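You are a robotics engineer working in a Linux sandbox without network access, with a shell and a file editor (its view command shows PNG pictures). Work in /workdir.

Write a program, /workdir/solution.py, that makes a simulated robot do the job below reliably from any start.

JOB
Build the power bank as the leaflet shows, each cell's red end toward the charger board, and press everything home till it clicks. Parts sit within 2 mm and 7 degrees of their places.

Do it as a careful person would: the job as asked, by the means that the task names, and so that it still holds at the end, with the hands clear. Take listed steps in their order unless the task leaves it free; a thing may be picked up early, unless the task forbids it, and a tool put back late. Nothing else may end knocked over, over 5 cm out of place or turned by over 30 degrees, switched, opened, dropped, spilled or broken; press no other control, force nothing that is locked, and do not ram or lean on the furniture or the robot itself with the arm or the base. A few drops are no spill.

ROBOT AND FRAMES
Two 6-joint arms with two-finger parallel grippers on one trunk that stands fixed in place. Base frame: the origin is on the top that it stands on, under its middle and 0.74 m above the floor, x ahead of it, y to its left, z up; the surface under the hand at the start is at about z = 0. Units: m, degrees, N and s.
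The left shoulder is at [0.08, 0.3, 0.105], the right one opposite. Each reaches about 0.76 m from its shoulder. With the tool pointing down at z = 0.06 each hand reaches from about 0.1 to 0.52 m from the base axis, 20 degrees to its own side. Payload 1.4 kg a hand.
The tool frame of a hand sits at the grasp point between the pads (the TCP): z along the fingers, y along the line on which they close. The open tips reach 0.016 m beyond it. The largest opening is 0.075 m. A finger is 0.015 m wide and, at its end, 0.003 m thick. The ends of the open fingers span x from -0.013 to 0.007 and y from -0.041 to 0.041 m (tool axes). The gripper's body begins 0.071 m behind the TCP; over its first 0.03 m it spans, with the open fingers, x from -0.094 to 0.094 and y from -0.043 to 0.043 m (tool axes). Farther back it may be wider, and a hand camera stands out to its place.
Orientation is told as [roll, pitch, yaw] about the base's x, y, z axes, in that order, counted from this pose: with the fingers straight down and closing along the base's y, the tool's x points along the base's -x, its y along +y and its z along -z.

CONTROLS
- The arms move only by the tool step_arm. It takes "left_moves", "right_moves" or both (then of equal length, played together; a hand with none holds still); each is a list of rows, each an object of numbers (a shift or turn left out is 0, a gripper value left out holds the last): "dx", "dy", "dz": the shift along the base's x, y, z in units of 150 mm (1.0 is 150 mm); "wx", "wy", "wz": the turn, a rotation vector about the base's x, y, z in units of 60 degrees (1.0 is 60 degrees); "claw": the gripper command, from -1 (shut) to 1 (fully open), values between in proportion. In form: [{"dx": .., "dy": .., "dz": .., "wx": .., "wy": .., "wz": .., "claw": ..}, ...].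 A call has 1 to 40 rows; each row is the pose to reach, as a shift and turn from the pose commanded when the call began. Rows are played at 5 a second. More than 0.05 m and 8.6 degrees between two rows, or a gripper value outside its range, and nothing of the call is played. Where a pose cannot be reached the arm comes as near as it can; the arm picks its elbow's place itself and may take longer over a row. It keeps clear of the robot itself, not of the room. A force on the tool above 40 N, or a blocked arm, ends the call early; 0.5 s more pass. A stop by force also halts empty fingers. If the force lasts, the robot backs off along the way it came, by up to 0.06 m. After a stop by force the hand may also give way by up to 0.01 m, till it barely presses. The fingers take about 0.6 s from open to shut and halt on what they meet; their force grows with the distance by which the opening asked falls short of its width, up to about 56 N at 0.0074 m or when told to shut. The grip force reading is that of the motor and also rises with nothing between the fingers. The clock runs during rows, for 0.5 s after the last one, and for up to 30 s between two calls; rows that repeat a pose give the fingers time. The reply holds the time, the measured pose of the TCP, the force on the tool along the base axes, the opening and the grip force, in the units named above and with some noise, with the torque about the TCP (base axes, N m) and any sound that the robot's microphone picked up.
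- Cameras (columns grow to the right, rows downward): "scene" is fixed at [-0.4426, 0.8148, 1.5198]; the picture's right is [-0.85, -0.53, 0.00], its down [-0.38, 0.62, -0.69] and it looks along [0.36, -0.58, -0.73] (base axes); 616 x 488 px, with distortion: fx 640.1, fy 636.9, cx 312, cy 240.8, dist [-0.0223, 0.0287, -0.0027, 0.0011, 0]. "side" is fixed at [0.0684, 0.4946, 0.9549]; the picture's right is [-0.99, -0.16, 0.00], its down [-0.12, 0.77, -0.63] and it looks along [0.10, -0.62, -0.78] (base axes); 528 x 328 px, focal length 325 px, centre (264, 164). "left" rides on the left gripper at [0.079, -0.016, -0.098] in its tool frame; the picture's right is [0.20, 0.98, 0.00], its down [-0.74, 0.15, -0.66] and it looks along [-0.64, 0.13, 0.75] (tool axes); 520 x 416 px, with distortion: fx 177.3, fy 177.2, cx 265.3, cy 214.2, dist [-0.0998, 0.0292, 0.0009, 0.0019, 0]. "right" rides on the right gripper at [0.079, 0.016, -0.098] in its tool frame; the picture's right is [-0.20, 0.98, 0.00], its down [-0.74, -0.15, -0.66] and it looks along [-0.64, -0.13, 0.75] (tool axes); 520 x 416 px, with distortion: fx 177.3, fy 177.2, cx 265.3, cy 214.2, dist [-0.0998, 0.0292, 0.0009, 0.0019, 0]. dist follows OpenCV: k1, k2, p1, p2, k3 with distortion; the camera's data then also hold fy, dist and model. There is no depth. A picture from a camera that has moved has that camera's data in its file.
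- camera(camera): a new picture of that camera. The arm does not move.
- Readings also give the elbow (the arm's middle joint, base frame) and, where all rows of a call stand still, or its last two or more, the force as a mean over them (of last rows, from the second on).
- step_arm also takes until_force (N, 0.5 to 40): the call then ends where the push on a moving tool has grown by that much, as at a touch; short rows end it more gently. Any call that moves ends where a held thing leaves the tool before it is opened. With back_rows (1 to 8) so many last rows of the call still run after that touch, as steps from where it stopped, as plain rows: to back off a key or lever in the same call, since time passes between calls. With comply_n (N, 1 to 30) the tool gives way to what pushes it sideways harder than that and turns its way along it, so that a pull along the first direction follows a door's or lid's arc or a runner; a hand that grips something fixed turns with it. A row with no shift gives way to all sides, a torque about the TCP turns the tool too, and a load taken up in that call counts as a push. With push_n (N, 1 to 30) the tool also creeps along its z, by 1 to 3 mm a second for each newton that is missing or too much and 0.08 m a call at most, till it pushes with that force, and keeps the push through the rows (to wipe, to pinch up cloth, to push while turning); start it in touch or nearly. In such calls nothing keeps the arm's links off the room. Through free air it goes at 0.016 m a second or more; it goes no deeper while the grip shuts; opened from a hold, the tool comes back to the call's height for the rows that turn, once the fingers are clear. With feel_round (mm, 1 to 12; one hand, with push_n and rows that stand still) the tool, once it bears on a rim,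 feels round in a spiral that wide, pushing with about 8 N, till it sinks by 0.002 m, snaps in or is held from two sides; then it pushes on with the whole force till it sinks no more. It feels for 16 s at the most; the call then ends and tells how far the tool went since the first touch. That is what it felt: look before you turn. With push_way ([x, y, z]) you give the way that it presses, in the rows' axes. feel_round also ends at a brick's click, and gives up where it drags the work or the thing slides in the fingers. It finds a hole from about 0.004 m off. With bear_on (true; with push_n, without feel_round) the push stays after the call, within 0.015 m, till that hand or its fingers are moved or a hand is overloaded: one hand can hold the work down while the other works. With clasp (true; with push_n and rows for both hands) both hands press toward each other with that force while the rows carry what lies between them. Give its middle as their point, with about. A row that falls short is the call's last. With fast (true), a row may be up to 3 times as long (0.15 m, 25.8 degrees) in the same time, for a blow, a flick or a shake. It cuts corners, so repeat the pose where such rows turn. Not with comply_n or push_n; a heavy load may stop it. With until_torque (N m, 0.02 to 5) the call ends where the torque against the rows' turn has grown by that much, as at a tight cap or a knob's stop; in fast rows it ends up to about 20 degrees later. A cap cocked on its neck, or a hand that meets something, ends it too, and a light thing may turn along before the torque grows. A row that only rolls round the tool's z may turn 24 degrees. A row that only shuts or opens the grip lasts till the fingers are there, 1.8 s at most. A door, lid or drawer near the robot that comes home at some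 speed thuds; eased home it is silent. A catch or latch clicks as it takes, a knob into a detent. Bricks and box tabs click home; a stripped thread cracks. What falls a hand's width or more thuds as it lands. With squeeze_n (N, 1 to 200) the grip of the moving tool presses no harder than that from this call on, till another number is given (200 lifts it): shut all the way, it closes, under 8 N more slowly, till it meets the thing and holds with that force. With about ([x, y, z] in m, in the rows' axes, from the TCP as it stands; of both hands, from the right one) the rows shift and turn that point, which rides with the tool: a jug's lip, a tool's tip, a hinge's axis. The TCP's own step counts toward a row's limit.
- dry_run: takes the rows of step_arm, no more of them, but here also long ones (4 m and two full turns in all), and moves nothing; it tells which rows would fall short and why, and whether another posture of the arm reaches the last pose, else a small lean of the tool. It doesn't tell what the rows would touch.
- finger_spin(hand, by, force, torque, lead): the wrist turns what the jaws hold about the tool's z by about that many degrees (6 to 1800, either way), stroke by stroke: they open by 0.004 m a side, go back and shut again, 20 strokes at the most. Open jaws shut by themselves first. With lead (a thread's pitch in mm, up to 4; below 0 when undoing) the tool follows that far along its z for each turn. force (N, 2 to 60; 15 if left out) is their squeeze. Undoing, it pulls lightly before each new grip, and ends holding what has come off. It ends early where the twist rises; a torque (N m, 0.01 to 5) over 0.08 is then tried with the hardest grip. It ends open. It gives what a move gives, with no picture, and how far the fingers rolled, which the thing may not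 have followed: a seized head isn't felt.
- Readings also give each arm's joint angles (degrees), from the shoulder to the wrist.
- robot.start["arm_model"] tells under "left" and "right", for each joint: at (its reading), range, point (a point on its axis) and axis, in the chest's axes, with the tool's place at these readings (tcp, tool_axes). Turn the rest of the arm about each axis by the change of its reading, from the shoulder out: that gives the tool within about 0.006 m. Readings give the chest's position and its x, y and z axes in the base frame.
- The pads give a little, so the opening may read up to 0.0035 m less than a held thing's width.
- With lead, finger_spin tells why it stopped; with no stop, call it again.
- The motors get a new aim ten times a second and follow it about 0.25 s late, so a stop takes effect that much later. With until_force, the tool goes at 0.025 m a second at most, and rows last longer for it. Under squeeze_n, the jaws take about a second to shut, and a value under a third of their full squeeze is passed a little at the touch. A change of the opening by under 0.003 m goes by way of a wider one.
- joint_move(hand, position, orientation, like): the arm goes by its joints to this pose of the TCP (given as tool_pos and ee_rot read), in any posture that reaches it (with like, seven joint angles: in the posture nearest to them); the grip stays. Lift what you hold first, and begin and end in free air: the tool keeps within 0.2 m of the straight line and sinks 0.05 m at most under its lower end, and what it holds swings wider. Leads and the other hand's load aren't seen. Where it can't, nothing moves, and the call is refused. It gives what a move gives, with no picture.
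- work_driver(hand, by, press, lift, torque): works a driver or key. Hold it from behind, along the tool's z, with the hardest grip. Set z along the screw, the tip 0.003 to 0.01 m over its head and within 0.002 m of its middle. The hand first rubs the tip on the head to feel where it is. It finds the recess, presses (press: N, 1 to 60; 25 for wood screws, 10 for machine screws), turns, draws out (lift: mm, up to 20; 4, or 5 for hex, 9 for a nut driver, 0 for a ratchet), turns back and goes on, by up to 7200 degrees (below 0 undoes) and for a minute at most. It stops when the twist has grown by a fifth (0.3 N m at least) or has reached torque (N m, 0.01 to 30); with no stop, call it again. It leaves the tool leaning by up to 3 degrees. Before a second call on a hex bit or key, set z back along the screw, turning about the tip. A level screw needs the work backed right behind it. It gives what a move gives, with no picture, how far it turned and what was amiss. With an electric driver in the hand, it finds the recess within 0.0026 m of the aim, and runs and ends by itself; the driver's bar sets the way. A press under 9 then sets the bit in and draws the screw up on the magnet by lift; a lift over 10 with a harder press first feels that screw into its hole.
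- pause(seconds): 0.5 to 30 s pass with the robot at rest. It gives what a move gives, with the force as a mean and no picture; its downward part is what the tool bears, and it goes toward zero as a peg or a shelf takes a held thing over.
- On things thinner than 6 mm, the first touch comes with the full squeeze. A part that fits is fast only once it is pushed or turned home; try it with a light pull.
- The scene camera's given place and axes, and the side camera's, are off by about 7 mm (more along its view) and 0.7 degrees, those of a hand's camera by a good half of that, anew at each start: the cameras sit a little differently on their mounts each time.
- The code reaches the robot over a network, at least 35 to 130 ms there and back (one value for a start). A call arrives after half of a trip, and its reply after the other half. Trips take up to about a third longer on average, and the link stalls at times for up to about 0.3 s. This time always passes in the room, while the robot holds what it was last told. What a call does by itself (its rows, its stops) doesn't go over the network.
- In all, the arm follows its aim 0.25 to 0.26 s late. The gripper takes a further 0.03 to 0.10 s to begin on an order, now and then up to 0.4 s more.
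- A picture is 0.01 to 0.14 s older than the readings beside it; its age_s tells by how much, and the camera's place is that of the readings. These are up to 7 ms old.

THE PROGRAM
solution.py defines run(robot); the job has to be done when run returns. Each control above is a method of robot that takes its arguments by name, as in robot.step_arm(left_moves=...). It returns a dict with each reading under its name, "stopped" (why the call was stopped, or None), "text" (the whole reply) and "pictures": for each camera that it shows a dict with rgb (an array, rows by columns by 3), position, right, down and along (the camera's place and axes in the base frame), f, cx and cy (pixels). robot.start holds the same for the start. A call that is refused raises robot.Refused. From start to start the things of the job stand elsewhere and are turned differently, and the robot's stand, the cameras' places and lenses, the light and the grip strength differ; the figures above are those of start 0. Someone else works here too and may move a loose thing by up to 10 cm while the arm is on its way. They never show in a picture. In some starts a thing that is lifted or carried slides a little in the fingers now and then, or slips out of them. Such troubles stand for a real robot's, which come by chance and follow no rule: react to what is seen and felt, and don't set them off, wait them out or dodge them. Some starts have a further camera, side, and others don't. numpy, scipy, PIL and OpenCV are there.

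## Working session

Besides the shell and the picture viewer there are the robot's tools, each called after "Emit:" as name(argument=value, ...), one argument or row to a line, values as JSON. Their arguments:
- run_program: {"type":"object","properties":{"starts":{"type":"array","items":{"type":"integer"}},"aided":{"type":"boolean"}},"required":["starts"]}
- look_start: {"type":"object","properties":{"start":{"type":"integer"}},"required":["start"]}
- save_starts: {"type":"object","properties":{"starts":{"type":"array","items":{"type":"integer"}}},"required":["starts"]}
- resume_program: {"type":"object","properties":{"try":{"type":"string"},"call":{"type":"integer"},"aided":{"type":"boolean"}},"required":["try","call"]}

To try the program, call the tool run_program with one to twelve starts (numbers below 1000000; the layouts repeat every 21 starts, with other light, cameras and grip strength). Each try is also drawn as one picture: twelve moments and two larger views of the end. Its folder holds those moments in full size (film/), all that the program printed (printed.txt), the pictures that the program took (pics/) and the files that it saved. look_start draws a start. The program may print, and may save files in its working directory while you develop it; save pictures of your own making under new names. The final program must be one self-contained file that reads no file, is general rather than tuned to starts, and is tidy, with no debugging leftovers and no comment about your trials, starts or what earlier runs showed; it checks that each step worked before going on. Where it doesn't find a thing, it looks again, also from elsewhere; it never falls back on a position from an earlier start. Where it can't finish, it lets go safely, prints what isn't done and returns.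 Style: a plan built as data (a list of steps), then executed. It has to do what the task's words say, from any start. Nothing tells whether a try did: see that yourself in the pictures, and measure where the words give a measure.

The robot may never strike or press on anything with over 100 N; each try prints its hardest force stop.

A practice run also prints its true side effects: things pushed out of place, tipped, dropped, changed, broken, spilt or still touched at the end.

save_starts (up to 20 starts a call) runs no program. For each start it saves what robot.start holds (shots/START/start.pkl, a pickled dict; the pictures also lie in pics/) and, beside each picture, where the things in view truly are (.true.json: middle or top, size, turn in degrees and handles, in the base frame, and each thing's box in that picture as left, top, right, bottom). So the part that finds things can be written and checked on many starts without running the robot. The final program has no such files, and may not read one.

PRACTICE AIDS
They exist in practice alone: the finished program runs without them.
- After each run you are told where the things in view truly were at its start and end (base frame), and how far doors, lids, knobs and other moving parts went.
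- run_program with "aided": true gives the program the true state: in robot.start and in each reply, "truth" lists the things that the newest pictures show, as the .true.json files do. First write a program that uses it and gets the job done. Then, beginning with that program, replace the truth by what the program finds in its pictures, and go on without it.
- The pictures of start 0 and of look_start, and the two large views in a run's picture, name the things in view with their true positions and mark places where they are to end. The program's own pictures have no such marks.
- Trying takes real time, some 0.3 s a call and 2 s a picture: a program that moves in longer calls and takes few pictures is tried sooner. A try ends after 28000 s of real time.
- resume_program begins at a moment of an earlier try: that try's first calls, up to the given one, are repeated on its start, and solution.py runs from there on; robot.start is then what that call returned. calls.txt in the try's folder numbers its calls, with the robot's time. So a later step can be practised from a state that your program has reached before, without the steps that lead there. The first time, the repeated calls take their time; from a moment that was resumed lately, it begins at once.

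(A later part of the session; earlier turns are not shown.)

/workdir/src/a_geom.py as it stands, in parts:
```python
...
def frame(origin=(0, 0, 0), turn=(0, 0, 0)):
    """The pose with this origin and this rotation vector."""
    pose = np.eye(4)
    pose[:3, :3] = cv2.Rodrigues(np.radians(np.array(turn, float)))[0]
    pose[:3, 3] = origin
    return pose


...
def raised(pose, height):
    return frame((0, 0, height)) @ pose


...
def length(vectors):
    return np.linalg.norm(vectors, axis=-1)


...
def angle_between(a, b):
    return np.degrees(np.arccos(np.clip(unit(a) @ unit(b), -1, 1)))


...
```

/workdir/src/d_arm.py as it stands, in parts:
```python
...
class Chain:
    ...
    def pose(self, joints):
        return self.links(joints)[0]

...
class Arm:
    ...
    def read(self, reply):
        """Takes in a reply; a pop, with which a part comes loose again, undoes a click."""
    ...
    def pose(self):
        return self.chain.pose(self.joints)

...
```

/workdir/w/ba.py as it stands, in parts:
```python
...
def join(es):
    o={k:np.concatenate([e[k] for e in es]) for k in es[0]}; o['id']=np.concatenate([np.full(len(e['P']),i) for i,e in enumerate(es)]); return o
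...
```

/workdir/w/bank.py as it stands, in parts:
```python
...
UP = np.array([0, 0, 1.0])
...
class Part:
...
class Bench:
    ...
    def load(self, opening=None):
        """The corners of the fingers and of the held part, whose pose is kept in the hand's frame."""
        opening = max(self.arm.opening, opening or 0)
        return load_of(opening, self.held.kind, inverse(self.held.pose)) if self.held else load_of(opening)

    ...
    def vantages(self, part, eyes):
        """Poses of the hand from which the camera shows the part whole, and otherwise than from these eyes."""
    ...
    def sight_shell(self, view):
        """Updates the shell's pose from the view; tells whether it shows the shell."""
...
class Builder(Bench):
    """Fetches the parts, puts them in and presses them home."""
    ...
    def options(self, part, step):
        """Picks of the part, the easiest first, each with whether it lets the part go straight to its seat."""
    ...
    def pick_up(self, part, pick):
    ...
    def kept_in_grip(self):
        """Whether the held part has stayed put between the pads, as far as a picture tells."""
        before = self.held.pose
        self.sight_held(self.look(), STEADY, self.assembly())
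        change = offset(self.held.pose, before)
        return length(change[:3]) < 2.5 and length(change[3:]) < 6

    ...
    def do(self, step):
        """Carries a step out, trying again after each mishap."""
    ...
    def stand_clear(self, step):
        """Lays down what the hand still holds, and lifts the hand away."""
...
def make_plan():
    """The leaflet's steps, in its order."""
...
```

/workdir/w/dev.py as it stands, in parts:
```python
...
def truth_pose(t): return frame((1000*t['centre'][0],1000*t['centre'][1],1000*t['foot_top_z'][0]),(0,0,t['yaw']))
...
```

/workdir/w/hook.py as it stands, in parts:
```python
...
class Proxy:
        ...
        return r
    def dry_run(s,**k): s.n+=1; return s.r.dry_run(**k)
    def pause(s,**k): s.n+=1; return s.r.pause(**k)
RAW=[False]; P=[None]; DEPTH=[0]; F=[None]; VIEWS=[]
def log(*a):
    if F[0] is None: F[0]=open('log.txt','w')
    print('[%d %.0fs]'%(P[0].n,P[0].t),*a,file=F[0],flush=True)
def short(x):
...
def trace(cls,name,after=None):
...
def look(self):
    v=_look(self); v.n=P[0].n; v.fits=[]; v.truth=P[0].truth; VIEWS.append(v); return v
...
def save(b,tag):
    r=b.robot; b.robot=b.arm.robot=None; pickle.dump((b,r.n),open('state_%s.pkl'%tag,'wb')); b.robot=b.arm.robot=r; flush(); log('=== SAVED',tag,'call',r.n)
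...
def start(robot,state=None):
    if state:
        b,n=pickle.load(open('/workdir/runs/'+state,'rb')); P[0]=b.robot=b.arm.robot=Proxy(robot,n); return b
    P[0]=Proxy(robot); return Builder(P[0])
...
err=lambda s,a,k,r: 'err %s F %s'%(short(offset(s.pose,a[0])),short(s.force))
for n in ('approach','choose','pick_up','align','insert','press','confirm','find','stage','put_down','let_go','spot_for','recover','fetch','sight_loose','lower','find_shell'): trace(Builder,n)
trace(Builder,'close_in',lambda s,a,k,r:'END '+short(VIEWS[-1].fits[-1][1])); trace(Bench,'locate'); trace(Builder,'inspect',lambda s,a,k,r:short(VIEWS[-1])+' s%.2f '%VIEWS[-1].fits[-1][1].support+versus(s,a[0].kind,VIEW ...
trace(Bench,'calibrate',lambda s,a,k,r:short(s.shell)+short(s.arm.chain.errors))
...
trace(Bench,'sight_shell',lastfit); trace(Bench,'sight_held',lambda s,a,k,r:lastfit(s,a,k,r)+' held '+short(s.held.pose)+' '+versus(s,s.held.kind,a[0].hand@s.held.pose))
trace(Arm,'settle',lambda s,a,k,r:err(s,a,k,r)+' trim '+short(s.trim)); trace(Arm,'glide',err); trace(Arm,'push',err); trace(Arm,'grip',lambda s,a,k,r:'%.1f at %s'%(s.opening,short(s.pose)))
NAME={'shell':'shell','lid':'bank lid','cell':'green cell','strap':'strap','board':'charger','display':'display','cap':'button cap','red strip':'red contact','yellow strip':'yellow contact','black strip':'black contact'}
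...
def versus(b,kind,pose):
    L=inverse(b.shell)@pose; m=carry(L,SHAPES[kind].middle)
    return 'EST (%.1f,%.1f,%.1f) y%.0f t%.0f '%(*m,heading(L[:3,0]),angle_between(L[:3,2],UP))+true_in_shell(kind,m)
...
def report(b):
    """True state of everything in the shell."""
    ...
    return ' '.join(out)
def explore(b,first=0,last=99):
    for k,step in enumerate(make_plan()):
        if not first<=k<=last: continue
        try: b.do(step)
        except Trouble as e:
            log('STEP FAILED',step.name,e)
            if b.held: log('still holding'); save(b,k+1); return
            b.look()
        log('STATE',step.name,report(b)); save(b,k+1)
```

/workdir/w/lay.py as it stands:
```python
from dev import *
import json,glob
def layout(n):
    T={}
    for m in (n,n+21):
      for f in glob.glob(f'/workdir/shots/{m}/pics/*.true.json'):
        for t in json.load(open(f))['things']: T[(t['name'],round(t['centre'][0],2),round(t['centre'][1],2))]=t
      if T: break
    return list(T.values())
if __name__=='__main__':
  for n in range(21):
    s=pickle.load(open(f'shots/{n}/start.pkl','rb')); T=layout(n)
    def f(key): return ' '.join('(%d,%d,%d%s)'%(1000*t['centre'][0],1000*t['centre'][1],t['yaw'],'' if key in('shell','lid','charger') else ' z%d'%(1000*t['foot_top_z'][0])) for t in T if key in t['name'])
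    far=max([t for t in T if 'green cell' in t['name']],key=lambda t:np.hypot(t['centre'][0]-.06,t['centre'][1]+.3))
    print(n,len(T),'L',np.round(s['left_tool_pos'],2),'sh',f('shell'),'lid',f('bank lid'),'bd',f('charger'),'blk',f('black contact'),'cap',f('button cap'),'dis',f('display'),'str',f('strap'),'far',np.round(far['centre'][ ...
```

```bash
cd /workdir/w; python - <<'E'
s=open('hook.py').read()
s=s.replace("    def dry_run(s,**k): s.n+=1; return s.r.dry_run(**k)","""    def dry_run(s,**k):
        s.n+=1; r=s.r.dry_run(**k)
        if 'fall short' in r['text']: log('   ?? dry',len(k['right_moves']),r['text'].replace('\\n',' ')[:230])
        if 'heard' in r['text']: log('  !! in dry run',r['text'])
        return r""")
s=s.replace("('approach','choose','pick_up','align','insert','press','confirm','find','stage','put_down','let_go','spot_for','recover','fetch','sight_loose','lower','find_shell')","('choose','pick_up','align','insert','press','find','put_down','let_go','recover','fetch','sight_loose','lower','find_shell','fasten','examine','kept_in_grip','stand_clear')")
i=s.index("trace(Builder,'inspect'"); j=s.index("\n",i); s=s[:i].rstrip('; ')+s[j:]
s=s.replace("trace(Bench,'locate')","trace(Bench,'locate',lambda s,a,k,r:versus(s,a[0].kind,a[0].pose) if r else '')")
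s=s.replace("trace(Arm,'settle',lambda s,a,k,r:err(s,a,k,r)+' trim '+short(s.trim))","trace(Arm,'settle',err)")
i=s.index("def explore"); s=s[:i]+'''def explore(b,first=0,last=99):
    for k,step in enumerate(make_plan()):
        if not first<=k<=last: continue
        try: b.do(step)
        except Trouble as e:
            log('STEP FAILED',step.name,e)
            if b.held: log('still holding'); save(b,k+1); return
        b.look(); log('STATE',step.name,report(b)); save(b,k+1)
    b.stand_clear(None)
_recover=Builder.recover
def recover(s):
    log('MISHAP',sys.exc_info()[1]); _recover(s)
Builder.recover=recover
'''
open('hook.py','w').write(s)
E
cat > sum.py <<'E'
import sys,re,glob
run=int(sys.argv[1])
for f in sorted(glob.glob('/workdir/runs/%03d_start*/log.txt'%run),key=lambda f:int(f.split('start')[1].split('/')[0])):
    st=f.split('start')[1].split('/')[0]
    if sys.argv[2:] and st not in sys.argv[2:]: continue
    out=[];notes=[];k=0;last='';n=0
    for l in open(f):
        m=re.match(r'\[(\d+) (\d+)s\] *(.*)',l)
        if not m:
            if 'Error' in l: notes.append(l.strip()[:120])
            continue
        n,t,r=m.groups()
        if r.startswith('MISHAP'): notes.append('%s:%s'%(n,re.sub(r'stopped in row \d+ \(right hand\): ','STOP ',r[7:])[:44]))
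        if r.startswith('examine'): notes.append(n+':examine')
        if r.startswith('put_down'): notes.append(n+':put_down')
        if r.startswith('locate') and '-> None' in r: notes.append(n+':gone')
        if r.startswith('find_shell') : notes.append(n+':find_shell')
        if 'pop' in r and 'heard' in r: notes.append(n+':POP')
        if r.startswith('STEP FAILED'): notes.append('FAILED')
        if r.startswith('STATE') or r.startswith('still'):
            k+=1
            if notes: out.append('  %d %s: %s'%(k,' '.join(r.split()[1:3]),'; '.join(notes)[:int(__import__('os').environ.get('W',330))]))
            notes=[]; last=r if 'shell [' in r else last
    print('== start',st,'steps',k,'calls',n,'sim',t); print('\n'.join(out+(['  ..'+'; '.join(notes)[:400]] if notes else [])))
E
cat > lg.sh <<'E'
#!/bin/sh
# lg.sh RUN START [from-call] [to-call] : condensed log
awk -v a=${3:-0} -v b=${4:-99999} '{n=substr($1,2)+0; if ($1 ~ /^\[/ && n>=a && n<=b) print}' /workdir/runs/$(printf %03d $1)_start$2/log.txt | grep -v -E "SAVED|calibrate|let_go|find |insert .*->|pick_up.*->|fetch|fasten|TROUBLE|align .*->|sight_shell.*True|lower .*True|kept_in_grip.*True|(glide|push|settle).*-> None err \[ ?-?[01]\.[0-9]* +-?[01]\.[0-9]* +-?[01]\..*F \[ ?-?[0-3]\.[0-9]* +-?[0-3]\.[0-9]* +-?[0-${Z:-3}]\.[0-9]* *\]${X:+|$X}" | sed -E 's/ +/ /g; s/(err \[ ?[^ ]+ [^ ]+ [^ ]+)[^]]*/\1/; s/ arr( [^ ]*| \(.*\))? -> (True|False) Fit\(P\([^)]*\)/ \2/; s/close_in .*END/close_in/; s/locate .*->/locate/; s/(sight_loose v[0-9]+) .*->/\1/; s/(choose [a-z ]*) -> .*Pick/\1 Pick/; s/^\[([0-9]+) [0-9]+s\]/\1/; s/-> None //; s/push P\([^)]*\)/push/; s/(STATE [a-z ]*) shell .* ([a-z]+\([^)]*\))$/\1/; s/(grip .*) at P.*/\1/; s/ of the (first|second) row//; s/lower P\([^)]*\)/lower/; s/ (pace|shake|within|tries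)=[0-9.]*//g' | cut -c1-${W:-170}
E
cat > plantest.py <<'E'
from lay import *
NAME={'shell':'shell','lid':'bank lid','cell':'green cell','strap':'strap','board':'charger','display':'display','cap':'button cap','red strip':'red contact','yellow strip':'yellow contact','black strip':'black contact'}
def tp(kind,t):
    P=truth_pose(t)
    if kind=='cell': P[2,3]=1000*t['centre'][2]
    return P
class R: pass
def mock(n):
    s=pickle.load(open(f'/workdir/shots/{n}/start.pkl','rb')); T=layout(n); r=R(); r.start=s; b=Builder(r); room=b.room
    dy={2:50,6:100,7:100,11:100,12:50,15:100,19:50,20:100}.get(n,0); dx=-50 if n in (2,19) else 0
    room.wall=frame((300,-748+dy,0),(0,0,-90)); room.stand=frame((530+dx,-300+dy,0)); room.leaflets=np.r_[-260:170:10,340:700:10].astype(float)
    parts=[Part(k,raised(tp(k,t),.7),1) for k in NAME for t in T if NAME[k] in t['name']]; b.shell=parts[0].pose; b.loose=parts[1:]
    return b
if __name__=='__main__':
  for n in map(int,sys.argv[1:] or range(21)):
    b=mock(n); t0=time.time(); out=[]
    for step in make_plan():
        mine=sorted([p for p in b.loose if p.kind==step.kind],key=lambda p:length(p.pose[:2,3]-b.shell[:2,3]))
        if not mine: out.append(step.kind+':-'); continue
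        p=mine[0]; o=b.options(p,step); V=b.vantages(p,[]); b.loose.remove(p)
        tl=lambda pk:round(angle_between(pk.reach[:3,2],-UP)); nv='' if len(V)>5 else '/V%d'%len(V)
        if o and o[0][1]: out.append('%s%s%s'%(step.kind[:2],'/t%d'%tl(o[0][0]) if tl(o[0][0]) else '',nv))
        else: out.append('%s:%s%s'%(step.kind[:3].upper(),'STAGE/t%d'%tl(o[0][0]) if o else 'NONE%s'%p.pose[:2,3].round(),nv))
        b.seated.append(Part(step.kind,frame(step.place)))
    print(n,'%.0fs'%(time.time()-t0),' '.join(out),flush=True)
E
cd ..; (python w/plantest.py 0 1 2 3 4 5 6 7 8 9 10 > /tmp/pa.txt 2>&1 &) ; python w/plantest.py 11 12 13 14 15 16 17 18 19 20 > /tmp/pb.txt 2>&1; sleep 20; cat /tmp/pa.txt /tmp/pb.txt
```

```text
0 16s BOA:STAGE/t0 ca/t10 di re ye bl CEL:STAGE/t12 CEL:STAGE/t0 ce/t17 CEL:STAGE/t0 ce/t12 ce/t24 st st li
1 13s BOA:STAGE/t0 ca/t12 DIS:STAGE/t0 re/t24 ye bl ce/t24 ce/t24 CEL:STAGE/t0 CEL:STAGE/t12 ce/t12 CEL:STAGE/t12 st st/t12 li
2 15s bo ca/t10 di re ye bl ce ce ce ce/t12 ce/t12 CEL:STAGE/t27 st strap:- li
3 14s bo cap:- di re ye bl/t12 ce/t12 ce ce ce ce/t12 ce/t12 st st li
4 14s bo ca di/t16 re ye bl ce ce ce ce ce ce/t17 st st/t12 li
5 16s bo cap:- di/t16 re ye bl/t12 ce/t12 ce ce ce/t12 ce/t17 CEL:STAGE/t35 st/t10 st li
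6 12s bo ca di re ye bl/t12 ce CEL:STAGE/t0 ce/t17 ce ce/t12 CEL:STAGE/t24 st st/t10 li
7 17s bo ca di/t16 re ye/t12 bl/t24 ce/t17 ce ce/t12 CEL:STAGE/t24 ce CEL:STAGE/t27 st/t10 st li
8 11s BOA:STAGE/t0 ca DIS:STAGE/t0 re/t12 ye bl ce/t24 ce/t24 ce/t12 ce ce/t12 CEL:STAGE/t35 st st/t10 li
9 17s BOA:STAGE/t0 ca DIS:STAGE/t24 re/t12 ye bl ce/t12 ce/t12 ce/t12 ce CEL:STAGE/t35 ce/t24 st st/t12 li
10 17s bo ca di/t26 re ye bl ce ce ce ce/t12 ce ce/t17 st st/t10 li
11 14s bo cap:- di/t26 re ye bl ce ce ce ce/t12 ce/t12 ce/t24 st st li
12 13s bo ca di re ye bl ce/t12 ce/t12 ce ce ce ce/t17 st st li
13 19s bo ca di re ye bl ce/t24 ce ce/t12 ce/t17 CEL:STAGE/t35 ce/t17 st st li
14 17s bo ca di/t26 re ye bl ce/t12 ce ce ce ce ce/t17 st st/t10 li
15 17s bo ca/t12 di re ye bl/t12 ce/t12 ce/t12 ce/t12 ce/t17 ce/t12 ce/t24 st/t10 st/t16 li
16 12s BOA:STAGE/t0 ca DIS:STAGE/t0 re/t12 ye bl ce/t12 ce/t17 ce/t12 ce/t12 ce/t17 CEL:STAGE/t27 st/t10 st/t10 li
17 15s bo ca/t12 di re ye bl ce/t12 ce ce ce ce/t12 CEL:STAGE/t24 st/t10 st/t16 li
18 15s bo ca/t24 di re ye bl ce/t24 ce/t12 ce ce/t12 ce ce st/t10 st/t16 li
19 13s bo ca di/t10 re ye bl ce/t12 ce ce ce/t12 ce/t17 ce/t17 st strap:- li
20 13s bo ca di/t12 re/t12 ye bl ce ce ce/t12 ce CEL:STAGE/t24 ce/t12 st/t12 st li
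```

Emit:
run_program(
  starts=[0,1,2,6,7,9,10,13,14,15,17,20],
  aided=true,
)

```text
start 0: the program ran to its end; ended at 167 s after 165 calls; force stops 0; side effects: none; picture: runs/035_start0/film.png
truly, at the start (base frame, m): white bank shell middle [0.074, -0.51, 0.012], turned -72.0 degrees; red contact strip middle [0.348, -0.13, 0.014], turned 0.0 degrees; yellow contact strip middle [0.394, -0.13, 0.014], turned 0.0 degrees; black contact strip middle [0.44, -0.13, 0.014], turned 0.0 degrees; charger board middle [0.262, -0.105, 0.018], turned -90.0 degrees; level display middle [0.151, -0.166, 0.008], turned -163.0 degrees; blue button cap middle [0.545, -0.113, 0.008], turned -172.0 degrees; round green cell middle [0.27, -0.403, 0.009], turned 147.0 degrees; round green cell middle [0.206, -0.309, 0.009], turned 144.0 degrees; round green cell middle [0.383, -0.472, 0.014], turned 108.0 degrees; round green cell middle [0.276, -0.266, 0.009], turned -79.0 degrees; round green cell middle [0.189, -0.379, 0.009], turned 141.0 degrees; round green cell middle [0.504, -0.622, 0.009], turned 11.0 degrees; orange cell strap middle [0.2, -0.623, 0.013], turned -89.0 degrees; orange cell strap middle [0.3, -0.621, 0.013], turned -89.0 degrees; blue bank lid middle [0.394, -0.313, 0.019], turned -89.0 degrees
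truly, at the end (base frame, m): white bank shell middle [0.074, -0.51, 0.012], turned -72.0 degrees; red contact strip middle [0.348, -0.13, 0.014], turned 0.0 degrees; yellow contact strip middle [0.394, -0.13, 0.014], turned 0.0 degrees; black contact strip middle [0.44, -0.13, 0.014], turned 0.0 degrees; charger board middle [0.262, -0.105, 0.018], turned -90.0 degrees; level display middle [0.151, -0.166, 0.008], turned -163.0 degrees; blue button cap middle [0.545, -0.113, 0.008], turned -172.0 degrees; round green cell middle [0.27, -0.403, 0.009], turned 147.0 degrees; round green cell middle [0.206, -0.309, 0.009], turned 144.0 degrees; round green cell middle [0.383, -0.472, 0.014], turned 108.0 degrees; round green cell middle [0.276, -0.266, 0.009], turned -79.0 degrees; round green cell middle [0.189, -0.379, 0.009], turned 141.0 degrees; round green cell middle [0.504, -0.622, 0.009], turned 11.0 degrees; orange cell strap middle [0.2, -0.623, 0.013], turned -89.0 degrees; orange cell strap middle [0.3, -0.621, 0.013], turned -89.0 degrees; blue bank lid middle [0.394, -0.313, 0.019], turned -89.0 degrees
Traceback (most recent call last):
  File "/workdir/w/hook.py", line 101, in run
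    try: f(robot)
         ~^^^^^^^
  File "solution.py", line 5, in run
    b=start(robot); b.get_bearings(); save(b,0); explore(b)
                    ~~~~~~~~~~~~~~^^
  File "/workdir/w/hook.py", line 46, in g
    try: r=f(self,*a,**k)
           ~^^^^^^^^^^^^^
  File "/workdir/w/bank.py", line 1327, in get_bearings
    raise Trouble('the views of the shell do not agree')
bank.Trouble: the views of the shell do not agree

calls 165 sim 167 real 178 cpu 23

start 1: the program ran to its end; ended at 222 s after 134 calls; force stops 0; side effects: pb board is still touched; picture: runs/035_start1/film.png
truly, at the start (base frame, m): white bank shell middle [0.216, -0.326, 0.012], turned -2.0 degrees; red contact strip middle [0.348, -0.13, 0.014], turned 0.0 degrees; yellow contact strip middle [0.394, -0.13, 0.014], turned 0.0 degrees; black contact strip middle [0.44, -0.13, 0.014], turned 0.0 degrees; charger board middle [0.262, -0.105, 0.018], turned -90.0 degrees; level display middle [0.323, -0.06, 0.008], turned -97.0 degrees; blue button cap middle [0.125, -0.176, 0.008], turned 156.0 degrees; round green cell middle [0.093, -0.445, 0.009], turned 35.0 degrees; round green cell middle [0.334, -0.675, 0.009], turned 170.0 degrees; round green cell middle [0.19, -0.415, 0.009], turned -48.0 degrees; round green cell middle [0.396, -0.519, 0.014], turned 27.0 degrees; round green cell middle [0.459, -0.478, 0.014], turned 165.0 degrees; round green cell middle [0.493, -0.558, 0.009], turned -94.0 degrees; orange cell strap middle [0.313, -0.614, 0.013], turned -92.0 degrees; orange cell strap middle [0.413, -0.618, 0.013], turned -92.0 degrees; blue bank lid middle [0.405, -0.315, 0.019], turned -98.0 degrees
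truly, at the end (base frame, m): white bank shell middle [0.216, -0.326, 0.012], turned -2.0 degrees; red contact strip middle [0.348, -0.13, 0.014], turned 0.0 degrees; yellow contact strip middle [0.394, -0.13, 0.014], turned 0.0 degrees; black contact strip middle [0.44, -0.13, 0.014], turned 0.0 degrees; charger board middle [0.26, -0.106, 0.046], turned -90.0 degrees; level display middle [0.323, -0.06, 0.008], turned -97.0 degrees; blue button cap middle [0.125, -0.176, 0.008], turned 156.0 degrees; round green cell middle [0.093, -0.445, 0.009], turned 35.0 degrees; round green cell middle [0.334, -0.675, 0.009], turned 170.0 degrees; round green cell middle [0.19, -0.415, 0.009], turned -48.0 degrees; round green cell middle [0.396, -0.519, 0.014], turned 27.0 degrees; round green cell middle [0.459, -0.478, 0.014], turned 165.0 degrees; round green cell middle [0.493, -0.558, 0.009], turned -94.0 degrees; orange cell strap middle [0.313, -0.614, 0.013], turned -92.0 degrees; orange cell strap middle [0.413, -0.618, 0.013], turned -92.0 degrees; blue bank lid middle [0.405, -0.315, 0.019], turned -98.0 degrees
charger board: there is no room to lay the board down
charger board: there is no room to lay the board down
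charger board: there is no room to lay the board down
charger board: there is no room to lay the board down
charger board: there is no room to lay the board down
charger board: there is no room to lay the board down
charger board: there is no room to lay the board down
charger board: there is no room to lay the board down
calls 134 sim 222 real 313 cpu 98

start 2: the program ran to its end; ended at 1412 s after 1266 calls; force stops 0; side effects: none; picture: runs/035_start2/film.png
truly, at the start (base frame, m): white bank shell middle [0.247, -0.271, 0.012], turned -89.0 degrees; red contact strip middle [0.253, -0.044, 0.014], turned 1.0 degrees; yellow contact strip middle [0.299, -0.043, 0.014], turned 1.0 degrees; black contact strip middle [0.345, -0.043, 0.014], turned 1.0 degrees; charger board middle [0.166, -0.021, 0.018], turned -89.0 degrees; level display middle [0.415, -0.142, 0.008], turned 178.0 degrees; blue button cap middle [0.082, -0.074, 0.008], turned 166.0 degrees; round green cell middle [0.118, -0.192, 0.009], turned -61.0 degrees; round green cell middle [0.214, -0.45, 0.015], turned -151.0 degrees; round green cell middle [0.496, -0.564, 0.009], turned -113.0 degrees; round green cell middle [0.28, -0.455, 0.014], turned -91.0 degrees; round green cell middle [0.215, -0.631, 0.009], turned -155.0 degrees; round green cell middle [0.076, -0.574, 0.009], turned -35.0 degrees; orange cell strap middle [0.286, -0.564, 0.013], turned -87.0 degrees; blue bank lid middle [0.361, -0.284, 0.019], turned -91.0 degrees; teal back cover middle [0.37, 0.29, 0.018], turned -90.0 degrees
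truly, at the end (base frame, m): white bank shell middle [0.243, -0.264, 0.012], turned -88.0 degrees; red contact strip middle [0.241, -0.209, 0.012], turned -88.0 degrees; black contact strip middle [0.245, -0.349, 0.012], turned -88.0 degrees; charger board middle [0.24, -0.191, 0.013], turned -88.0 degrees; level display middle [0.243, -0.191, 0.017], turned 92.0 degrees; blue button cap middle [0.229, -0.197, 0.02], turned -180.0 degrees; round green cell middle [0.222, -0.314, 0.013], turned -88.0 degrees; round green cell middle [0.242, -0.244, 0.013], turned -88.0 degrees; round green cell middle [0.496, -0.564, 0.009], turned -113.0 degrees; round green cell middle [0.22, -0.244, 0.013], turned -88.0 degrees; round green cell middle [0.264, -0.243, 0.013], turned -88.0 degrees; round green cell middle [0.244, -0.313, 0.013], turned -88.0 degrees; orange cell strap middle [0.244, -0.313, 0.021], turned -88.0 degrees; blue bank lid middle [0.269, -0.247, 0.024], turned -168.0 degrees; teal back cover middle [0.37, 0.29, 0.018], turned -90.0 degrees; blue parts rest middle [0.37, 0.29, 0.01], turned -90.0 degrees
left cell of the second row: no cell is to be seen
left cell of the second row: no cell is to be seen
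left cell of the second row: no cell is to be seen
left cell of the second row: no cell is to be seen
left cell of the second row: no cell is to be seen
left cell of the second row: no cell is to be seen
left cell of the second row: no cell is to be seen
left cell of the second row: no cell is to be seen
lid: the shell is not seen from over the seat
lid: the lid is not where it was gripped
lid: no lid is to be seen
lid: no lid is to be seen
lid: no lid is to be seen
lid: no lid is to be seen
lid: no lid is to be seen
lid: no lid is to be seen
calls 1266 sim 1412 real 1132 cpu 128

start 6: the program ran to its end; ended at 172 s after 180 calls; force stops 0; side effects: none; picture: runs/035_start6/film.png
truly, at the start (base frame, m): white bank shell middle [0.241, -0.18, 0.012], turned -157.0 degrees; red contact strip middle [0.348, -0.03, 0.014], turned 0.0 degrees; yellow contact strip middle [0.394, -0.03, 0.014], turned 0.0 degrees; black contact strip middle [0.44, -0.03, 0.014], turned 0.0 degrees; charger board middle [0.262, -0.005, 0.018], turned -90.0 degrees; level display middle [0.185, -0.275, 0.008], turned -110.0 degrees; blue button cap middle [0.168, 0.02, 0.008], turned -20.0 degrees; round green cell middle [0.23, -0.316, 0.009], turned 7.0 degrees; round green cell middle [0.265, -0.276, 0.009], turned -175.0 degrees; round green cell middle [0.378, -0.584, 0.009], turned 136.0 degrees; round green cell middle [0.287, -0.411, 0.016], turned -73.0 degrees; round green cell middle [0.4, -0.41, 0.014], turned 90.0 degrees; round green cell middle [0.5, -0.466, 0.009], turned 52.0 degrees; orange cell strap middle [0.182, -0.525, 0.013], turned -99.0 degrees; orange cell strap middle [0.281, -0.54, 0.013], turned -99.0 degrees; blue bank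 lid middle [0.405, -0.207, 0.019], turned -92.0 degrees
truly, at the end (base frame, m): white bank shell middle [0.241, -0.18, 0.012], turned -157.0 degrees; red contact strip middle [0.348, -0.03, 0.014], turned 0.0 degrees; yellow contact strip middle [0.394, -0.03, 0.014], turned 0.0 degrees; black contact strip middle [0.44, -0.03, 0.014], turned 0.0 degrees; charger board middle [0.262, -0.005, 0.018], turned -90.0 degrees; level display middle [0.185, -0.275, 0.008], turned -110.0 degrees; blue button cap middle [0.168, 0.02, 0.008], turned -20.0 degrees; round green cell middle [0.23, -0.316, 0.009], turned 7.0 degrees; round green cell middle [0.265, -0.276, 0.009], turned -175.0 degrees; round green cell middle [0.378, -0.584, 0.009], turned 136.0 degrees; round green cell middle [0.287, -0.411, 0.016], turned -73.0 degrees; round green cell middle [0.4, -0.41, 0.014], turned 90.0 degrees; round green cell middle [0.5, -0.466, 0.009], turned 52.0 degrees; orange cell strap middle [0.182, -0.525, 0.013], turned -99.0 degrees; orange cell strap middle [0.281, -0.54, 0.013], turned -99.0 degrees; blue bank lid middle [0.405, -0.207, 0.019], turned -92.0 degrees
Traceback (most recent call last):
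  File "/workdir/w/hook.py", line 101, in run
    try: f(robot)
         ~^^^^^^^
  File "solution.py", line 5, in run
    b=start(robot); b.get_bearings(); save(b,0); explore(b)
                    ~~~~~~~~~~~~~~^^
  File "/workdir/w/hook.py", line 46, in g
    try: r=f(self,*a,**k)
           ~^^^^^^^^^^^^^
  File "/workdir/w/bank.py", line 1327, in get_bearings
    raise Trouble('the views of the shell do not agree')
bank.Trouble: the views of the shell do not agree

calls 180 sim 172 real 190 cpu 28

start 7: the program ran to its end; ended at 119 s after 118 calls; force stops 0; side effects: pb board is still touched; picture: runs/035_start7/film.png
truly, at the start (base frame, m): white bank shell middle [0.248, -0.208, 0.012], turned 88.0 degrees; red contact strip middle [0.385, -0.02, 0.014], turned 8.0 degrees; yellow contact strip middle [0.43, -0.013, 0.014], turned 8.0 degrees; black contact strip middle [0.476, -0.007, 0.014], turned 8.0 degrees; charger board middle [0.296, -0.007, 0.018], turned -82.0 degrees; level display middle [0.087, -0.16, 0.008], turned -175.0 degrees; blue button cap middle [0.417, -0.348, 0.004], turned -4.0 degrees; round green cell middle [0.133, -0.229, 0.009], turned 94.0 degrees; round green cell middle [0.151, -0.39, 0.009], turned -132.0 degrees; round green cell middle [0.133, -0.478, 0.009], turned -15.0 degrees; round green cell middle [0.274, -0.323, 0.009], turned -38.0 degrees; round green cell middle [0.497, -0.189, 0.009], turned 91.0 degrees; round green cell middle [0.505, -0.422, 0.009], turned 122.0 degrees; orange cell strap middle [0.313, -0.562, 0.013], turned -81.0 degrees; orange cell strap middle [0.412, -0.547, 0.013], turned -81.0 degrees; blue bank lid middle [0.397, -0.222, 0.019], turned -91.0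 degrees
truly, at the end (base frame, m): white bank shell middle [0.248, -0.208, 0.012], turned 88.0 degrees; red contact strip middle [0.385, -0.02, 0.014], turned 8.0 degrees; yellow contact strip middle [0.43, -0.013, 0.014], turned 8.0 degrees; black contact strip middle [0.476, -0.007, 0.014], turned 8.0 degrees; charger board middle [0.294, -0.009, 0.046], turned -82.0 degrees; level display middle [0.087, -0.16, 0.008], turned -175.0 degrees; blue button cap middle [0.417, -0.348, 0.004], turned -4.0 degrees; round green cell middle [0.133, -0.229, 0.009], turned 94.0 degrees; round green cell middle [0.151, -0.39, 0.009], turned -132.0 degrees; round green cell middle [0.133, -0.478, 0.009], turned -15.0 degrees; round green cell middle [0.274, -0.323, 0.009], turned -38.0 degrees; round green cell middle [0.497, -0.189, 0.009], turned 91.0 degrees; round green cell middle [0.505, -0.422, 0.009], turned 122.0 degrees; orange cell strap middle [0.313, -0.562, 0.013], turned -81.0 degrees; orange cell strap middle [0.412, -0.547, 0.013], turned -81.0 degrees; blue bank lid middle [0.397, -0.222, 0.019], turned -91.0 degrees
charger board: there is no clear way
charger board: there is no clear way
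charger board: there is no clear way
charger board: there is no clear way
charger board: there is no clear way
charger board: there is no clear way
charger board: there is no clear way
charger board: there is no clear way
calls 118 sim 119 real 171 cpu 26

start 9: the program ran to its end; ended at 195 s after 98 calls; force stops 0; side effects: pb board is still touched; picture: runs/035_start9/film.png
truly, at the start (base frame, m): white bank shell middle [0.242, -0.303, 0.012], turned -4.0 degrees; red contact strip middle [0.348, -0.13, 0.014], turned 0.0 degrees; yellow contact strip middle [0.394, -0.13, 0.014], turned 0.0 degrees; black contact strip middle [0.44, -0.13, 0.014], turned 0.0 degrees; charger board middle [0.262, -0.105, 0.018], turned -90.0 degrees; level display middle [0.125, -0.333, 0.008], turned -65.0 degrees; blue button cap middle [0.35, -0.056, 0.008], turned 86.0 degrees; round green cell middle [0.412, -0.689, 0.009], turned -64.0 degrees; round green cell middle [0.248, -0.232, 0.009], turned -12.0 degrees; round green cell middle [0.117, -0.453, 0.009], turned 20.0 degrees; round green cell middle [0.272, -0.385, 0.009], turned 23.0 degrees; round green cell middle [0.241, -0.418, 0.009], turned -158.0 degrees; round green cell middle [0.322, -0.692, 0.009], turned -158.0 degrees; orange cell strap middle [0.309, -0.612, 0.013], turned -87.0 degrees; orange cell strap middle [0.408, -0.606, 0.013], turned -87.0 degrees; blue bank lid middle [0.413, -0.348, 0.019], turned -89.0 degrees
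truly, at the end (base frame, m): white bank shell middle [0.242, -0.303, 0.012], turned -4.0 degrees; red contact strip middle [0.348, -0.13, 0.014], turned 0.0 degrees; yellow contact strip middle [0.394, -0.13, 0.014], turned 0.0 degrees; black contact strip middle [0.44, -0.13, 0.014], turned 0.0 degrees; charger board middle [0.265, -0.104, 0.048], turned -90.0 degrees; level display middle [0.125, -0.333, 0.008], turned -65.0 degrees; blue button cap middle [0.35, -0.056, 0.008], turned 86.0 degrees; round green cell middle [0.412, -0.689, 0.009], turned -64.0 degrees; round green cell middle [0.248, -0.232, 0.009], turned -12.0 degrees; round green cell middle [0.117, -0.453, 0.009], turned 20.0 degrees; round green cell middle [0.272, -0.385, 0.009], turned 23.0 degrees; round green cell middle [0.241, -0.418, 0.009], turned -158.0 degrees; round green cell middle [0.322, -0.692, 0.009], turned -158.0 degrees; orange cell strap middle [0.309, -0.612, 0.013], turned -87.0 degrees; orange cell strap middle [0.408, -0.606, 0.013], turned -87.0 degrees; blue bank lid middle [0.413, -0.348, 0.019], turned -89.0 degrees
charger board: there is no room to lay the board down
charger board: there is no room to lay the board down
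charger board: there is no room to lay the board down
charger board: there is no room to lay the board down
charger board: there is no room to lay the board down
charger board: there is no room to lay the board down
charger board: there is no room to lay the board down
charger board: there is no room to lay the board down
calls 98 sim 195 real 295 cpu 83

start 10: the program ran to its end; ended at 528 s after 384 calls; force stops 0; side effects: pb cell is still touched; picture: runs/035_start10/film.png
truly, at the start (base frame, m): white bank shell middle [0.272, -0.325, 0.012], turned -98.0 degrees; red contact strip middle [0.348, -0.13, 0.014], turned 0.0 degrees; yellow contact strip middle [0.394, -0.13, 0.014], turned 0.0 degrees; black contact strip middle [0.44, -0.13, 0.014], turned 0.0 degrees; charger board middle [0.262, -0.105, 0.018], turned -90.0 degrees; level display middle [0.133, -0.277, 0.008], turned -156.0 degrees; blue button cap middle [0.411, -0.05, 0.008], turned -76.0 degrees; round green cell middle [0.177, -0.408, 0.009], turned 60.0 degrees; round green cell middle [0.112, -0.582, 0.009], turned -13.0 degrees; round green cell middle [0.284, -0.207, 0.009], turned 1.0 degrees; round green cell middle [0.474, -0.639, 0.009], turned 179.0 degrees; round green cell middle [0.272, -0.505, 0.015], turned -136.0 degrees; round green cell middle [0.485, -0.329, 0.009], turned -111.0 degrees; orange cell strap middle [0.269, -0.676, 0.013], turned -67.0 degrees; orange cell strap middle [0.361, -0.636, 0.013], turned -67.0 degrees; blue bank lid middle [0.402, -0.313, 0.019], turned -90.0 degrees
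truly, at the end (base frame, m): white bank shell middle [0.257, -0.323, 0.012], turned -97.0 degrees; red contact strip middle [0.264, -0.267, 0.012], turned -97.0 degrees; yellow contact strip middle [0.255, -0.337, 0.012], turned -96.0 degrees; black contact strip middle [0.247, -0.407, 0.012], turned -97.0 degrees; charger board middle [0.266, -0.25, 0.013], turned -97.0 degrees; level display middle [0.269, -0.251, 0.017], turned 83.0 degrees; blue button cap middle [0.254, -0.254, 0.02], turned -99.0 degrees; round green cell middle [0.177, -0.41, 0.05], turned 60.0 degrees; round green cell middle [0.112, -0.582, 0.009], turned -13.0 degrees; round green cell middle [0.284, -0.207, 0.009], turned 1.0 degrees; round green cell middle [0.474, -0.639, 0.009], turned 179.0 degrees; round green cell middle [0.272, -0.505, 0.015], turned -136.0 degrees; round green cell middle [0.485, -0.329, 0.009], turned -111.0 degrees; orange cell strap middle [0.269, -0.676, 0.013], turned -67.0 degrees; orange cell strap middle [0.361, -0.636, 0.013], turned -67.0 degrees; blue bank lid middle [0.402, -0.313, 0.019], turned -90.0 degrees
middle cell of the first row: there is no clear way
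middle cell of the first row: there is no clear way
middle cell of the first row: there is no clear way
middle cell of the first row: there is no clear way
middle cell of the first row: there is no clear way
middle cell of the first row: there is no clear way
middle cell of the first row: there is no clear way
middle cell of the first row: there is no clear way
calls 384 sim 528 real 482 cpu 50

start 13: the program ran to its end; ended at 1577 s after 1230 calls; force stops 0; side effects: pb cell is still touched; picture: runs/035_start13/film.png
truly, at the start (base frame, m): white bank shell middle [0.283, -0.328, 0.012], turned -91.0 degrees; red contact strip middle [0.295, -0.105, 0.014], turned -3.0 degrees; yellow contact strip middle [0.341, -0.108, 0.014], turned -3.0 degrees; black contact strip middle [0.387, -0.11, 0.014], turned -3.0 degrees; charger board middle [0.21, -0.076, 0.018], turned -93.0 degrees; level display middle [0.467, -0.174, 0.008], turned -168.0 degrees; blue button cap middle [0.269, -0.064, 0.013], turned 83.0 degrees; round green cell middle [0.191, -0.313, 0.009], turned 24.0 degrees; round green cell middle [0.237, -0.47, 0.014], turned 33.0 degrees; round green cell middle [0.208, -0.688, 0.009], turned -17.0 degrees; round green cell middle [0.481, -0.649, 0.009], turned 89.0 degrees; round green cell middle [0.353, -0.692, 0.009], turned 98.0 degrees; round green cell middle [0.29, -0.663, 0.009], turned -175.0 degrees; orange cell strap middle [0.254, -0.604, 0.013], turned -89.0 degrees; orange cell strap middle [0.354, -0.602, 0.013], turned -89.0 degrees; blue bank lid middle [0.393, -0.314, 0.019], turned -80.0 degrees
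truly, at the end (base frame, m): white bank shell middle [0.282, -0.318, 0.012], turned -90.0 degrees; red contact strip middle [0.282, -0.263, 0.012], turned -90.0 degrees; yellow contact strip middle [0.283, -0.333, 0.012], turned -90.0 degrees; black contact strip middle [0.282, -0.389, 0.015], turned -154.0 degrees; charger board middle [0.282, -0.245, 0.013], turned -90.0 degrees; level display middle [0.285, -0.245, 0.017], turned 90.0 degrees; blue button cap middle [0.069, -0.339, 0.004], turned -149.0 degrees; round green cell middle [0.26, -0.298, 0.013], turned -90.0 degrees; round green cell middle [0.282, -0.297, 0.013], turned -90.0 degrees; round green cell middle [0.282, -0.383, 0.055], turned -90.0 degrees; round green cell middle [0.481, -0.649, 0.009], turned 89.0 degrees; round green cell middle [0.353, -0.692, 0.009], turned 98.0 degrees; round green cell middle [0.304, -0.297, 0.013], turned -90.0 degrees; orange cell strap middle [0.254, -0.604, 0.013], turned -89.0 degrees; orange cell strap middle [0.354, -0.602, 0.013], turned -89.0 degrees; blue bank lid middle [0.393, -0.314, 0.019], turned -80.0 degrees
button cap: no cap is to be seen
button cap: no cap is to be seen
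button cap: no cap is to be seen
button cap: no cap is to be seen
button cap: no cap is to be seen
button cap: no cap is to be seen
button cap: no cap is to be seen
black strip: the black strip does not go in
black strip: the black strip does not go in
black strip: the black strip does not go in
black strip: no black strip was found that can be reached
black strip: no black strip was found that can be reached
black strip: no black strip was found that can be reached
black strip: no black strip was found that can be reached
middle cell of the second row: the cell does not go in
middle cell of the second row: the cell does not go in
middle cell of the second row: the cell does not go in
middle cell of the second row: the cell does not go in
middle cell of the second row: the cell does not go in
middle cell of the second row: the cell does not go in
middle cell of the second row: the cell does not go in
calls 1230 sim 1577 real 1313 cpu 140

start 14: the program ran to its end; ended at 683 s after 465 calls; force stops 0; side effects: pb cell is still touched; picture: runs/035_start14/film.png
truly, at the start (base frame, m): white bank shell middle [0.282, -0.311, 0.012], turned -86.0 degrees; red contact strip middle [0.368, -0.119, 0.014], turned 4.0 degrees; yellow contact strip middle [0.414, -0.115, 0.014], turned 4.0 degrees; black contact strip middle [0.46, -0.112, 0.014], turned 4.0 degrees; charger board middle [0.281, -0.1, 0.018], turned -86.0 degrees; level display middle [0.15, -0.347, 0.008], turned 166.0 degrees; blue button cap middle [0.276, -0.464, 0.013], turned -12.0 degrees; round green cell middle [0.491, -0.592, 0.009], turned -89.0 degrees; round green cell middle [0.117, -0.528, 0.009], turned 92.0 degrees; round green cell middle [0.297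, -0.603, 0.009], turned -175.0 degrees; round green cell middle [0.189, -0.42, 0.009], turned 39.0 degrees; round green cell middle [0.149, -0.431, 0.009], turned -118.0 degrees; round green cell middle [0.457, -0.471, 0.014], turned 103.0 degrees; orange cell strap middle [0.199, -0.667, 0.013], turned -76.0 degrees; orange cell strap middle [0.296, -0.642, 0.013], turned -76.0 degrees; blue bank lid middle [0.388, -0.321, 0.019], turned -97.0 degrees
truly, at the end (base frame, m): white bank shell middle [0.281, -0.304, 0.012], turned -85.0 degrees; red contact strip middle [0.276, -0.248, 0.012], turned -85.0 degrees; yellow contact strip middle [0.282, -0.318, 0.012], turned -85.0 degrees; black contact strip middle [0.288, -0.387, 0.012], turned -85.0 degrees; charger board middle [0.275, -0.23, 0.013], turned -85.0 degrees; level display middle [0.278, -0.23, 0.017], turned -85.0 degrees; blue button cap middle [0.264, -0.237, 0.02], turned 44.0 degrees; round green cell middle [0.491, -0.592, 0.009], turned -89.0 degrees; round green cell middle [0.114, -0.531, 0.05], turned 89.0 degrees; round green cell middle [0.297, -0.603, 0.009], turned -175.0 degrees; round green cell middle [0.189, -0.42, 0.009], turned 40.0 degrees; round green cell middle [0.279, -0.283, 0.013], turned -85.0 degrees; round green cell middle [0.457, -0.471, 0.014], turned 103.0 degrees; orange cell strap middle [0.199, -0.667, 0.013], turned -76.0 degrees; orange cell strap middle [0.296, -0.642, 0.013], turned -76.0 degrees; blue bank lid middle [0.388, -0.321, 0.019], turned -97.0 degrees
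display: the display does not go in
red strip: the red strip does not go in
right cell of the first row: there is no clear way
right cell of the first row: there is no clear way
right cell of the first row: there is no clear way
right cell of the first row: there is no clear way
right cell of the first row: there is no clear way
right cell of the first row: there is no clear way
right cell of the first row: there is no clear way
right cell of the first row: there is no clear way
calls 465 sim 683 real 586 cpu 54

start 15: the program ran to its end; ended at 1669 s after 1241 calls; force stops 0; side effects: pb lid is still touched; picture: runs/035_start15/film.png
truly, at the start (base frame, m): white bank shell middle [0.29, -0.206, 0.012], turned -89.0 degrees; red contact strip middle [0.339, -0.027, 0.014], turned 3.0 degrees; yellow contact strip middle [0.385, -0.025, 0.014], turned 3.0 degrees; black contact strip middle [0.431, -0.022, 0.014], turned 3.0 degrees; charger board middle [0.251, -0.007, 0.018], turned -87.0 degrees; level display middle [0.194, -0.151, 0.008], turned -171.0 degrees; blue button cap middle [0.473, -0.053, 0.008], turned 88.0 degrees; round green cell middle [0.17, -0.569, 0.009], turned 134.0 degrees; round green cell middle [0.155, -0.05, 0.009], turned 82.0 degrees; round green cell middle [0.311, -0.322, 0.009], turned -145.0 degrees; round green cell middle [0.192, -0.31, 0.009], turned -151.0 degrees; round green cell middle [0.491, -0.402, 0.009], turned 110.0 degrees; round green cell middle [0.489, -0.52, 0.009], turned -102.0 degrees; orange cell strap middle [0.271, -0.546, 0.013], turned -110.0 degrees; orange cell strap middle [0.366, -0.579, 0.013], turned -110.0 degrees; blue bank lid middle [0.415, -0.217, 0.019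], turned -112.0 degrees
truly, at the end (base frame, m): white bank shell middle [0.288, -0.198, 0.012], turned -86.0 degrees; red contact strip middle [0.285, -0.142, 0.012], turned -86.0 degrees; yellow contact strip middle [0.289, -0.212, 0.012], turned -86.0 degrees; black contact strip middle [0.294, -0.282, 0.012], turned -86.0 degrees; charger board middle [0.284, -0.125, 0.013], turned -87.0 degrees; level display middle [0.287, -0.125, 0.017], turned 93.0 degrees; blue button cap middle [0.273, -0.131, 0.02], turned 114.0 degrees; round green cell middle [0.313, -0.246, 0.013], turned -86.0 degrees; round green cell middle [0.309, -0.176, 0.013], turned -86.0 degrees; round green cell middle [0.265, -0.178, 0.013], turned -86.0 degrees; round green cell middle [0.287, -0.177, 0.013], turned -86.0 degrees; round green cell middle [0.291, -0.247, 0.013], turned -87.0 degrees; round green cell middle [0.269, -0.248, 0.013], turned -86.0 degrees; orange cell strap middle [0.287, -0.177, 0.021], turned -87.0 degrees; blue bank lid middle [0.312, -0.186, 0.083], turned -155.0 degrees; teal back cover middle [0.42, 0.34, 0.018], turned -90.0 degrees
red strip: the red strip does not go in
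black strip: the black strip does not go in
second strap: no strap was found that can be reached
second strap: no strap was found that can be reached
second strap: no strap was found that can be reached
second strap: no strap was found that can be reached
second strap: no strap was found that can be reached
second strap: no strap was found that can be reached
second strap: no strap was found that can be reached
lid: the shell is not seen from over the seat
lid: the shell is not seen from over the seat
lid: the shell is not seen from over the seat
lid: the shell is not seen from over the seat
lid: the shell is not seen from over the seat
lid: the shell is not seen from over the seat
lid: the shell is not seen from over the seat
lid: the shell is not seen from over the seat
calls 1241 sim 1669 real 1432 cpu 175

start 17: the program ran to its end; ended at 968 s after 592 calls; force stops 0; side effects: pb cell is still touched; picture: runs/035_start17/film.png
truly, at the start (base frame, m): white bank shell middle [0.266, -0.328, 0.012], turned -82.0 degrees; red contact strip middle [0.337, -0.143, 0.014], turned -4.0 degrees; yellow contact strip middle [0.383, -0.147, 0.014], turned -4.0 degrees; black contact strip middle [0.429, -0.15, 0.014], turned -4.0 degrees; charger board middle [0.253, -0.112, 0.018], turned -94.0 degrees; level display middle [0.301, -0.041, 0.008], turned 9.0 degrees; blue button cap middle [0.428, -0.031, 0.008], turned -155.0 degrees; round green cell middle [0.477, -0.489, 0.012], turned -128.0 degrees; round green cell middle [0.147, -0.424, 0.009], turned -89.0 degrees; round green cell middle [0.39, -0.476, 0.016], turned -33.0 degrees; round green cell middle [0.169, -0.34, 0.009], turned -142.0 degrees; round green cell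 middle [0.493, -0.59, 0.009], turned 94.0 degrees; round green cell middle [0.133, -0.519, 0.009], turned -65.0 degrees; orange cell strap middle [0.307, -0.644, 0.013], turned -92.0 degrees; orange cell strap middle [0.407, -0.647, 0.013], turned -92.0 degrees; blue bank lid middle [0.392, -0.332, 0.019], turned -98.0 degrees
truly, at the end (base frame, m): white bank shell middle [0.263, -0.319, 0.012], turned -81.0 degrees; red contact strip middle [0.253, -0.264, 0.012], turned -81.0 degrees; yellow contact strip middle [0.264, -0.333, 0.012], turned -81.0 degrees; black contact strip middle [0.273, -0.387, 0.015], turned -107.0 degrees; charger board middle [0.251, -0.246, 0.013], turned -81.0 degrees; level display middle [0.254, -0.246, 0.017], turned -81.0 degrees; blue button cap middle [0.24, -0.254, 0.02], turned 169.0 degrees; round green cell middle [0.477, -0.489, 0.012], turned -128.0 degrees; round green cell middle [0.259, -0.298, 0.013], turned -81.0 degrees; round green cell middle [0.273, -0.381, 0.057], turned -81.0 degrees; round green cell middle [0.281, -0.295, 0.013], turned -81.0 degrees; round green cell middle [0.493, -0.59, 0.009], turned 94.0 degrees; round green cell middle [0.238, -0.302, 0.013], turned -81.0 degrees; orange cell strap middle [0.307, -0.644, 0.013], turned -92.0 degrees; orange cell strap middle [0.407, -0.647, 0.013], turned -92.0 degrees; blue bank lid middle [0.392, -0.332, 0.019], turned -98.0 degrees
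left cell of the first row: there is no clear way
middle cell of the second row: the cell does not go in
middle cell of the second row: the cell does not go in
middle cell of the second row: the cell does not go in
middle cell of the second row: the cell does not go in
middle cell of the second row: the cell does not go in
middle cell of the second row: the cell does not go in
middle cell of the second row: the cell does not go in
middle cell of the second row: the cell does not go in
calls 592 sim 968 real 810 cpu 64

start 20: the program ran to its end; ended at 1145 s after 746 calls; force stops 0; side effects: pb lid is still touched; picture: runs/035_start20/film.png
truly, at the start (base frame, m): white bank shell middle [0.211, -0.249, 0.012], turned 106.0 degrees; red contact strip middle [0.293, -0.031, 0.014], turned 1.0 degrees; yellow contact strip middle [0.339, -0.03, 0.014], turned 1.0 degrees; black contact strip middle [0.385, -0.029, 0.014], turned 1.0 degrees; charger board middle [0.207, -0.007, 0.018], turned -89.0 degrees; level display middle [0.472, -0.052, 0.008], turned 118.0 degrees; blue button cap middle [0.366, -0.342, 0.008], turned 69.0 degrees; round green cell middle [0.502, -0.497, 0.009], turned 105.0 degrees; round green cell middle [0.232, -0.431, 0.014], turned 178.0 degrees; round green cell middle [0.11, -0.501, 0.009], turned 83.0 degrees; round green cell middle [0.336, -0.593, 0.009], turned 132.0 degrees; round green cell middle [0.309, -0.306, 0.009], turned -66.0 degrees; round green cell middle [0.478, -0.302, 0.009], turned 107.0 degrees; orange cell strap middle [0.237, -0.519, 0.013], turned -92.0 degrees; orange cell strap middle [0.337, -0.522, 0.013], turned -92.0 degrees; blue bank lid middle [0.4, -0.226, 0.019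], turned -92.0 degrees
truly, at the end (base frame, m): white bank shell middle [0.207, -0.251, 0.012], turned 107.0 degrees; red contact strip middle [0.224, -0.305, 0.012], turned -73.0 degrees; yellow contact strip middle [0.203, -0.238, 0.012], turned -72.0 degrees; black contact strip middle [0.183, -0.171, 0.012], turned -73.0 degrees; charger board middle [0.229, -0.322, 0.013], turned 107.0 degrees; level display middle [0.226, -0.322, 0.017], turned 107.0 degrees; blue button cap middle [0.238, -0.313, 0.02], turned 44.0 degrees; round green cell middle [0.214, -0.198, 0.013], turned 107.0 degrees; round green cell middle [0.192, -0.278, 0.013], turned 107.0 degrees; round green cell middle [0.172, -0.211, 0.013], turned 108.0 degrees; round green cell middle [0.193, -0.205, 0.013], turned 107.0 degrees; round green cell middle [0.234, -0.265, 0.013], turned 107.0 degrees; round green cell middle [0.213, -0.271, 0.013], turned 107.0 degrees; orange cell strap middle [0.193, -0.205, 0.021], turned -73.0 degrees; orange cell strap middle [0.213, -0.271, 0.021], turned -73.0 degrees; blue bank lid middle [0.4, -0.229, 0.043], turned -92.0 degrees
display: the display has moved
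lid: there is no clear way
lid: there is no clear way
lid: there is no clear way
lid: there is no clear way
lid: there is no clear way
lid: there is no clear way
lid: there is no clear way
lid: there is no clear way
calls 746 sim 1145 real 943 cpu 88
```

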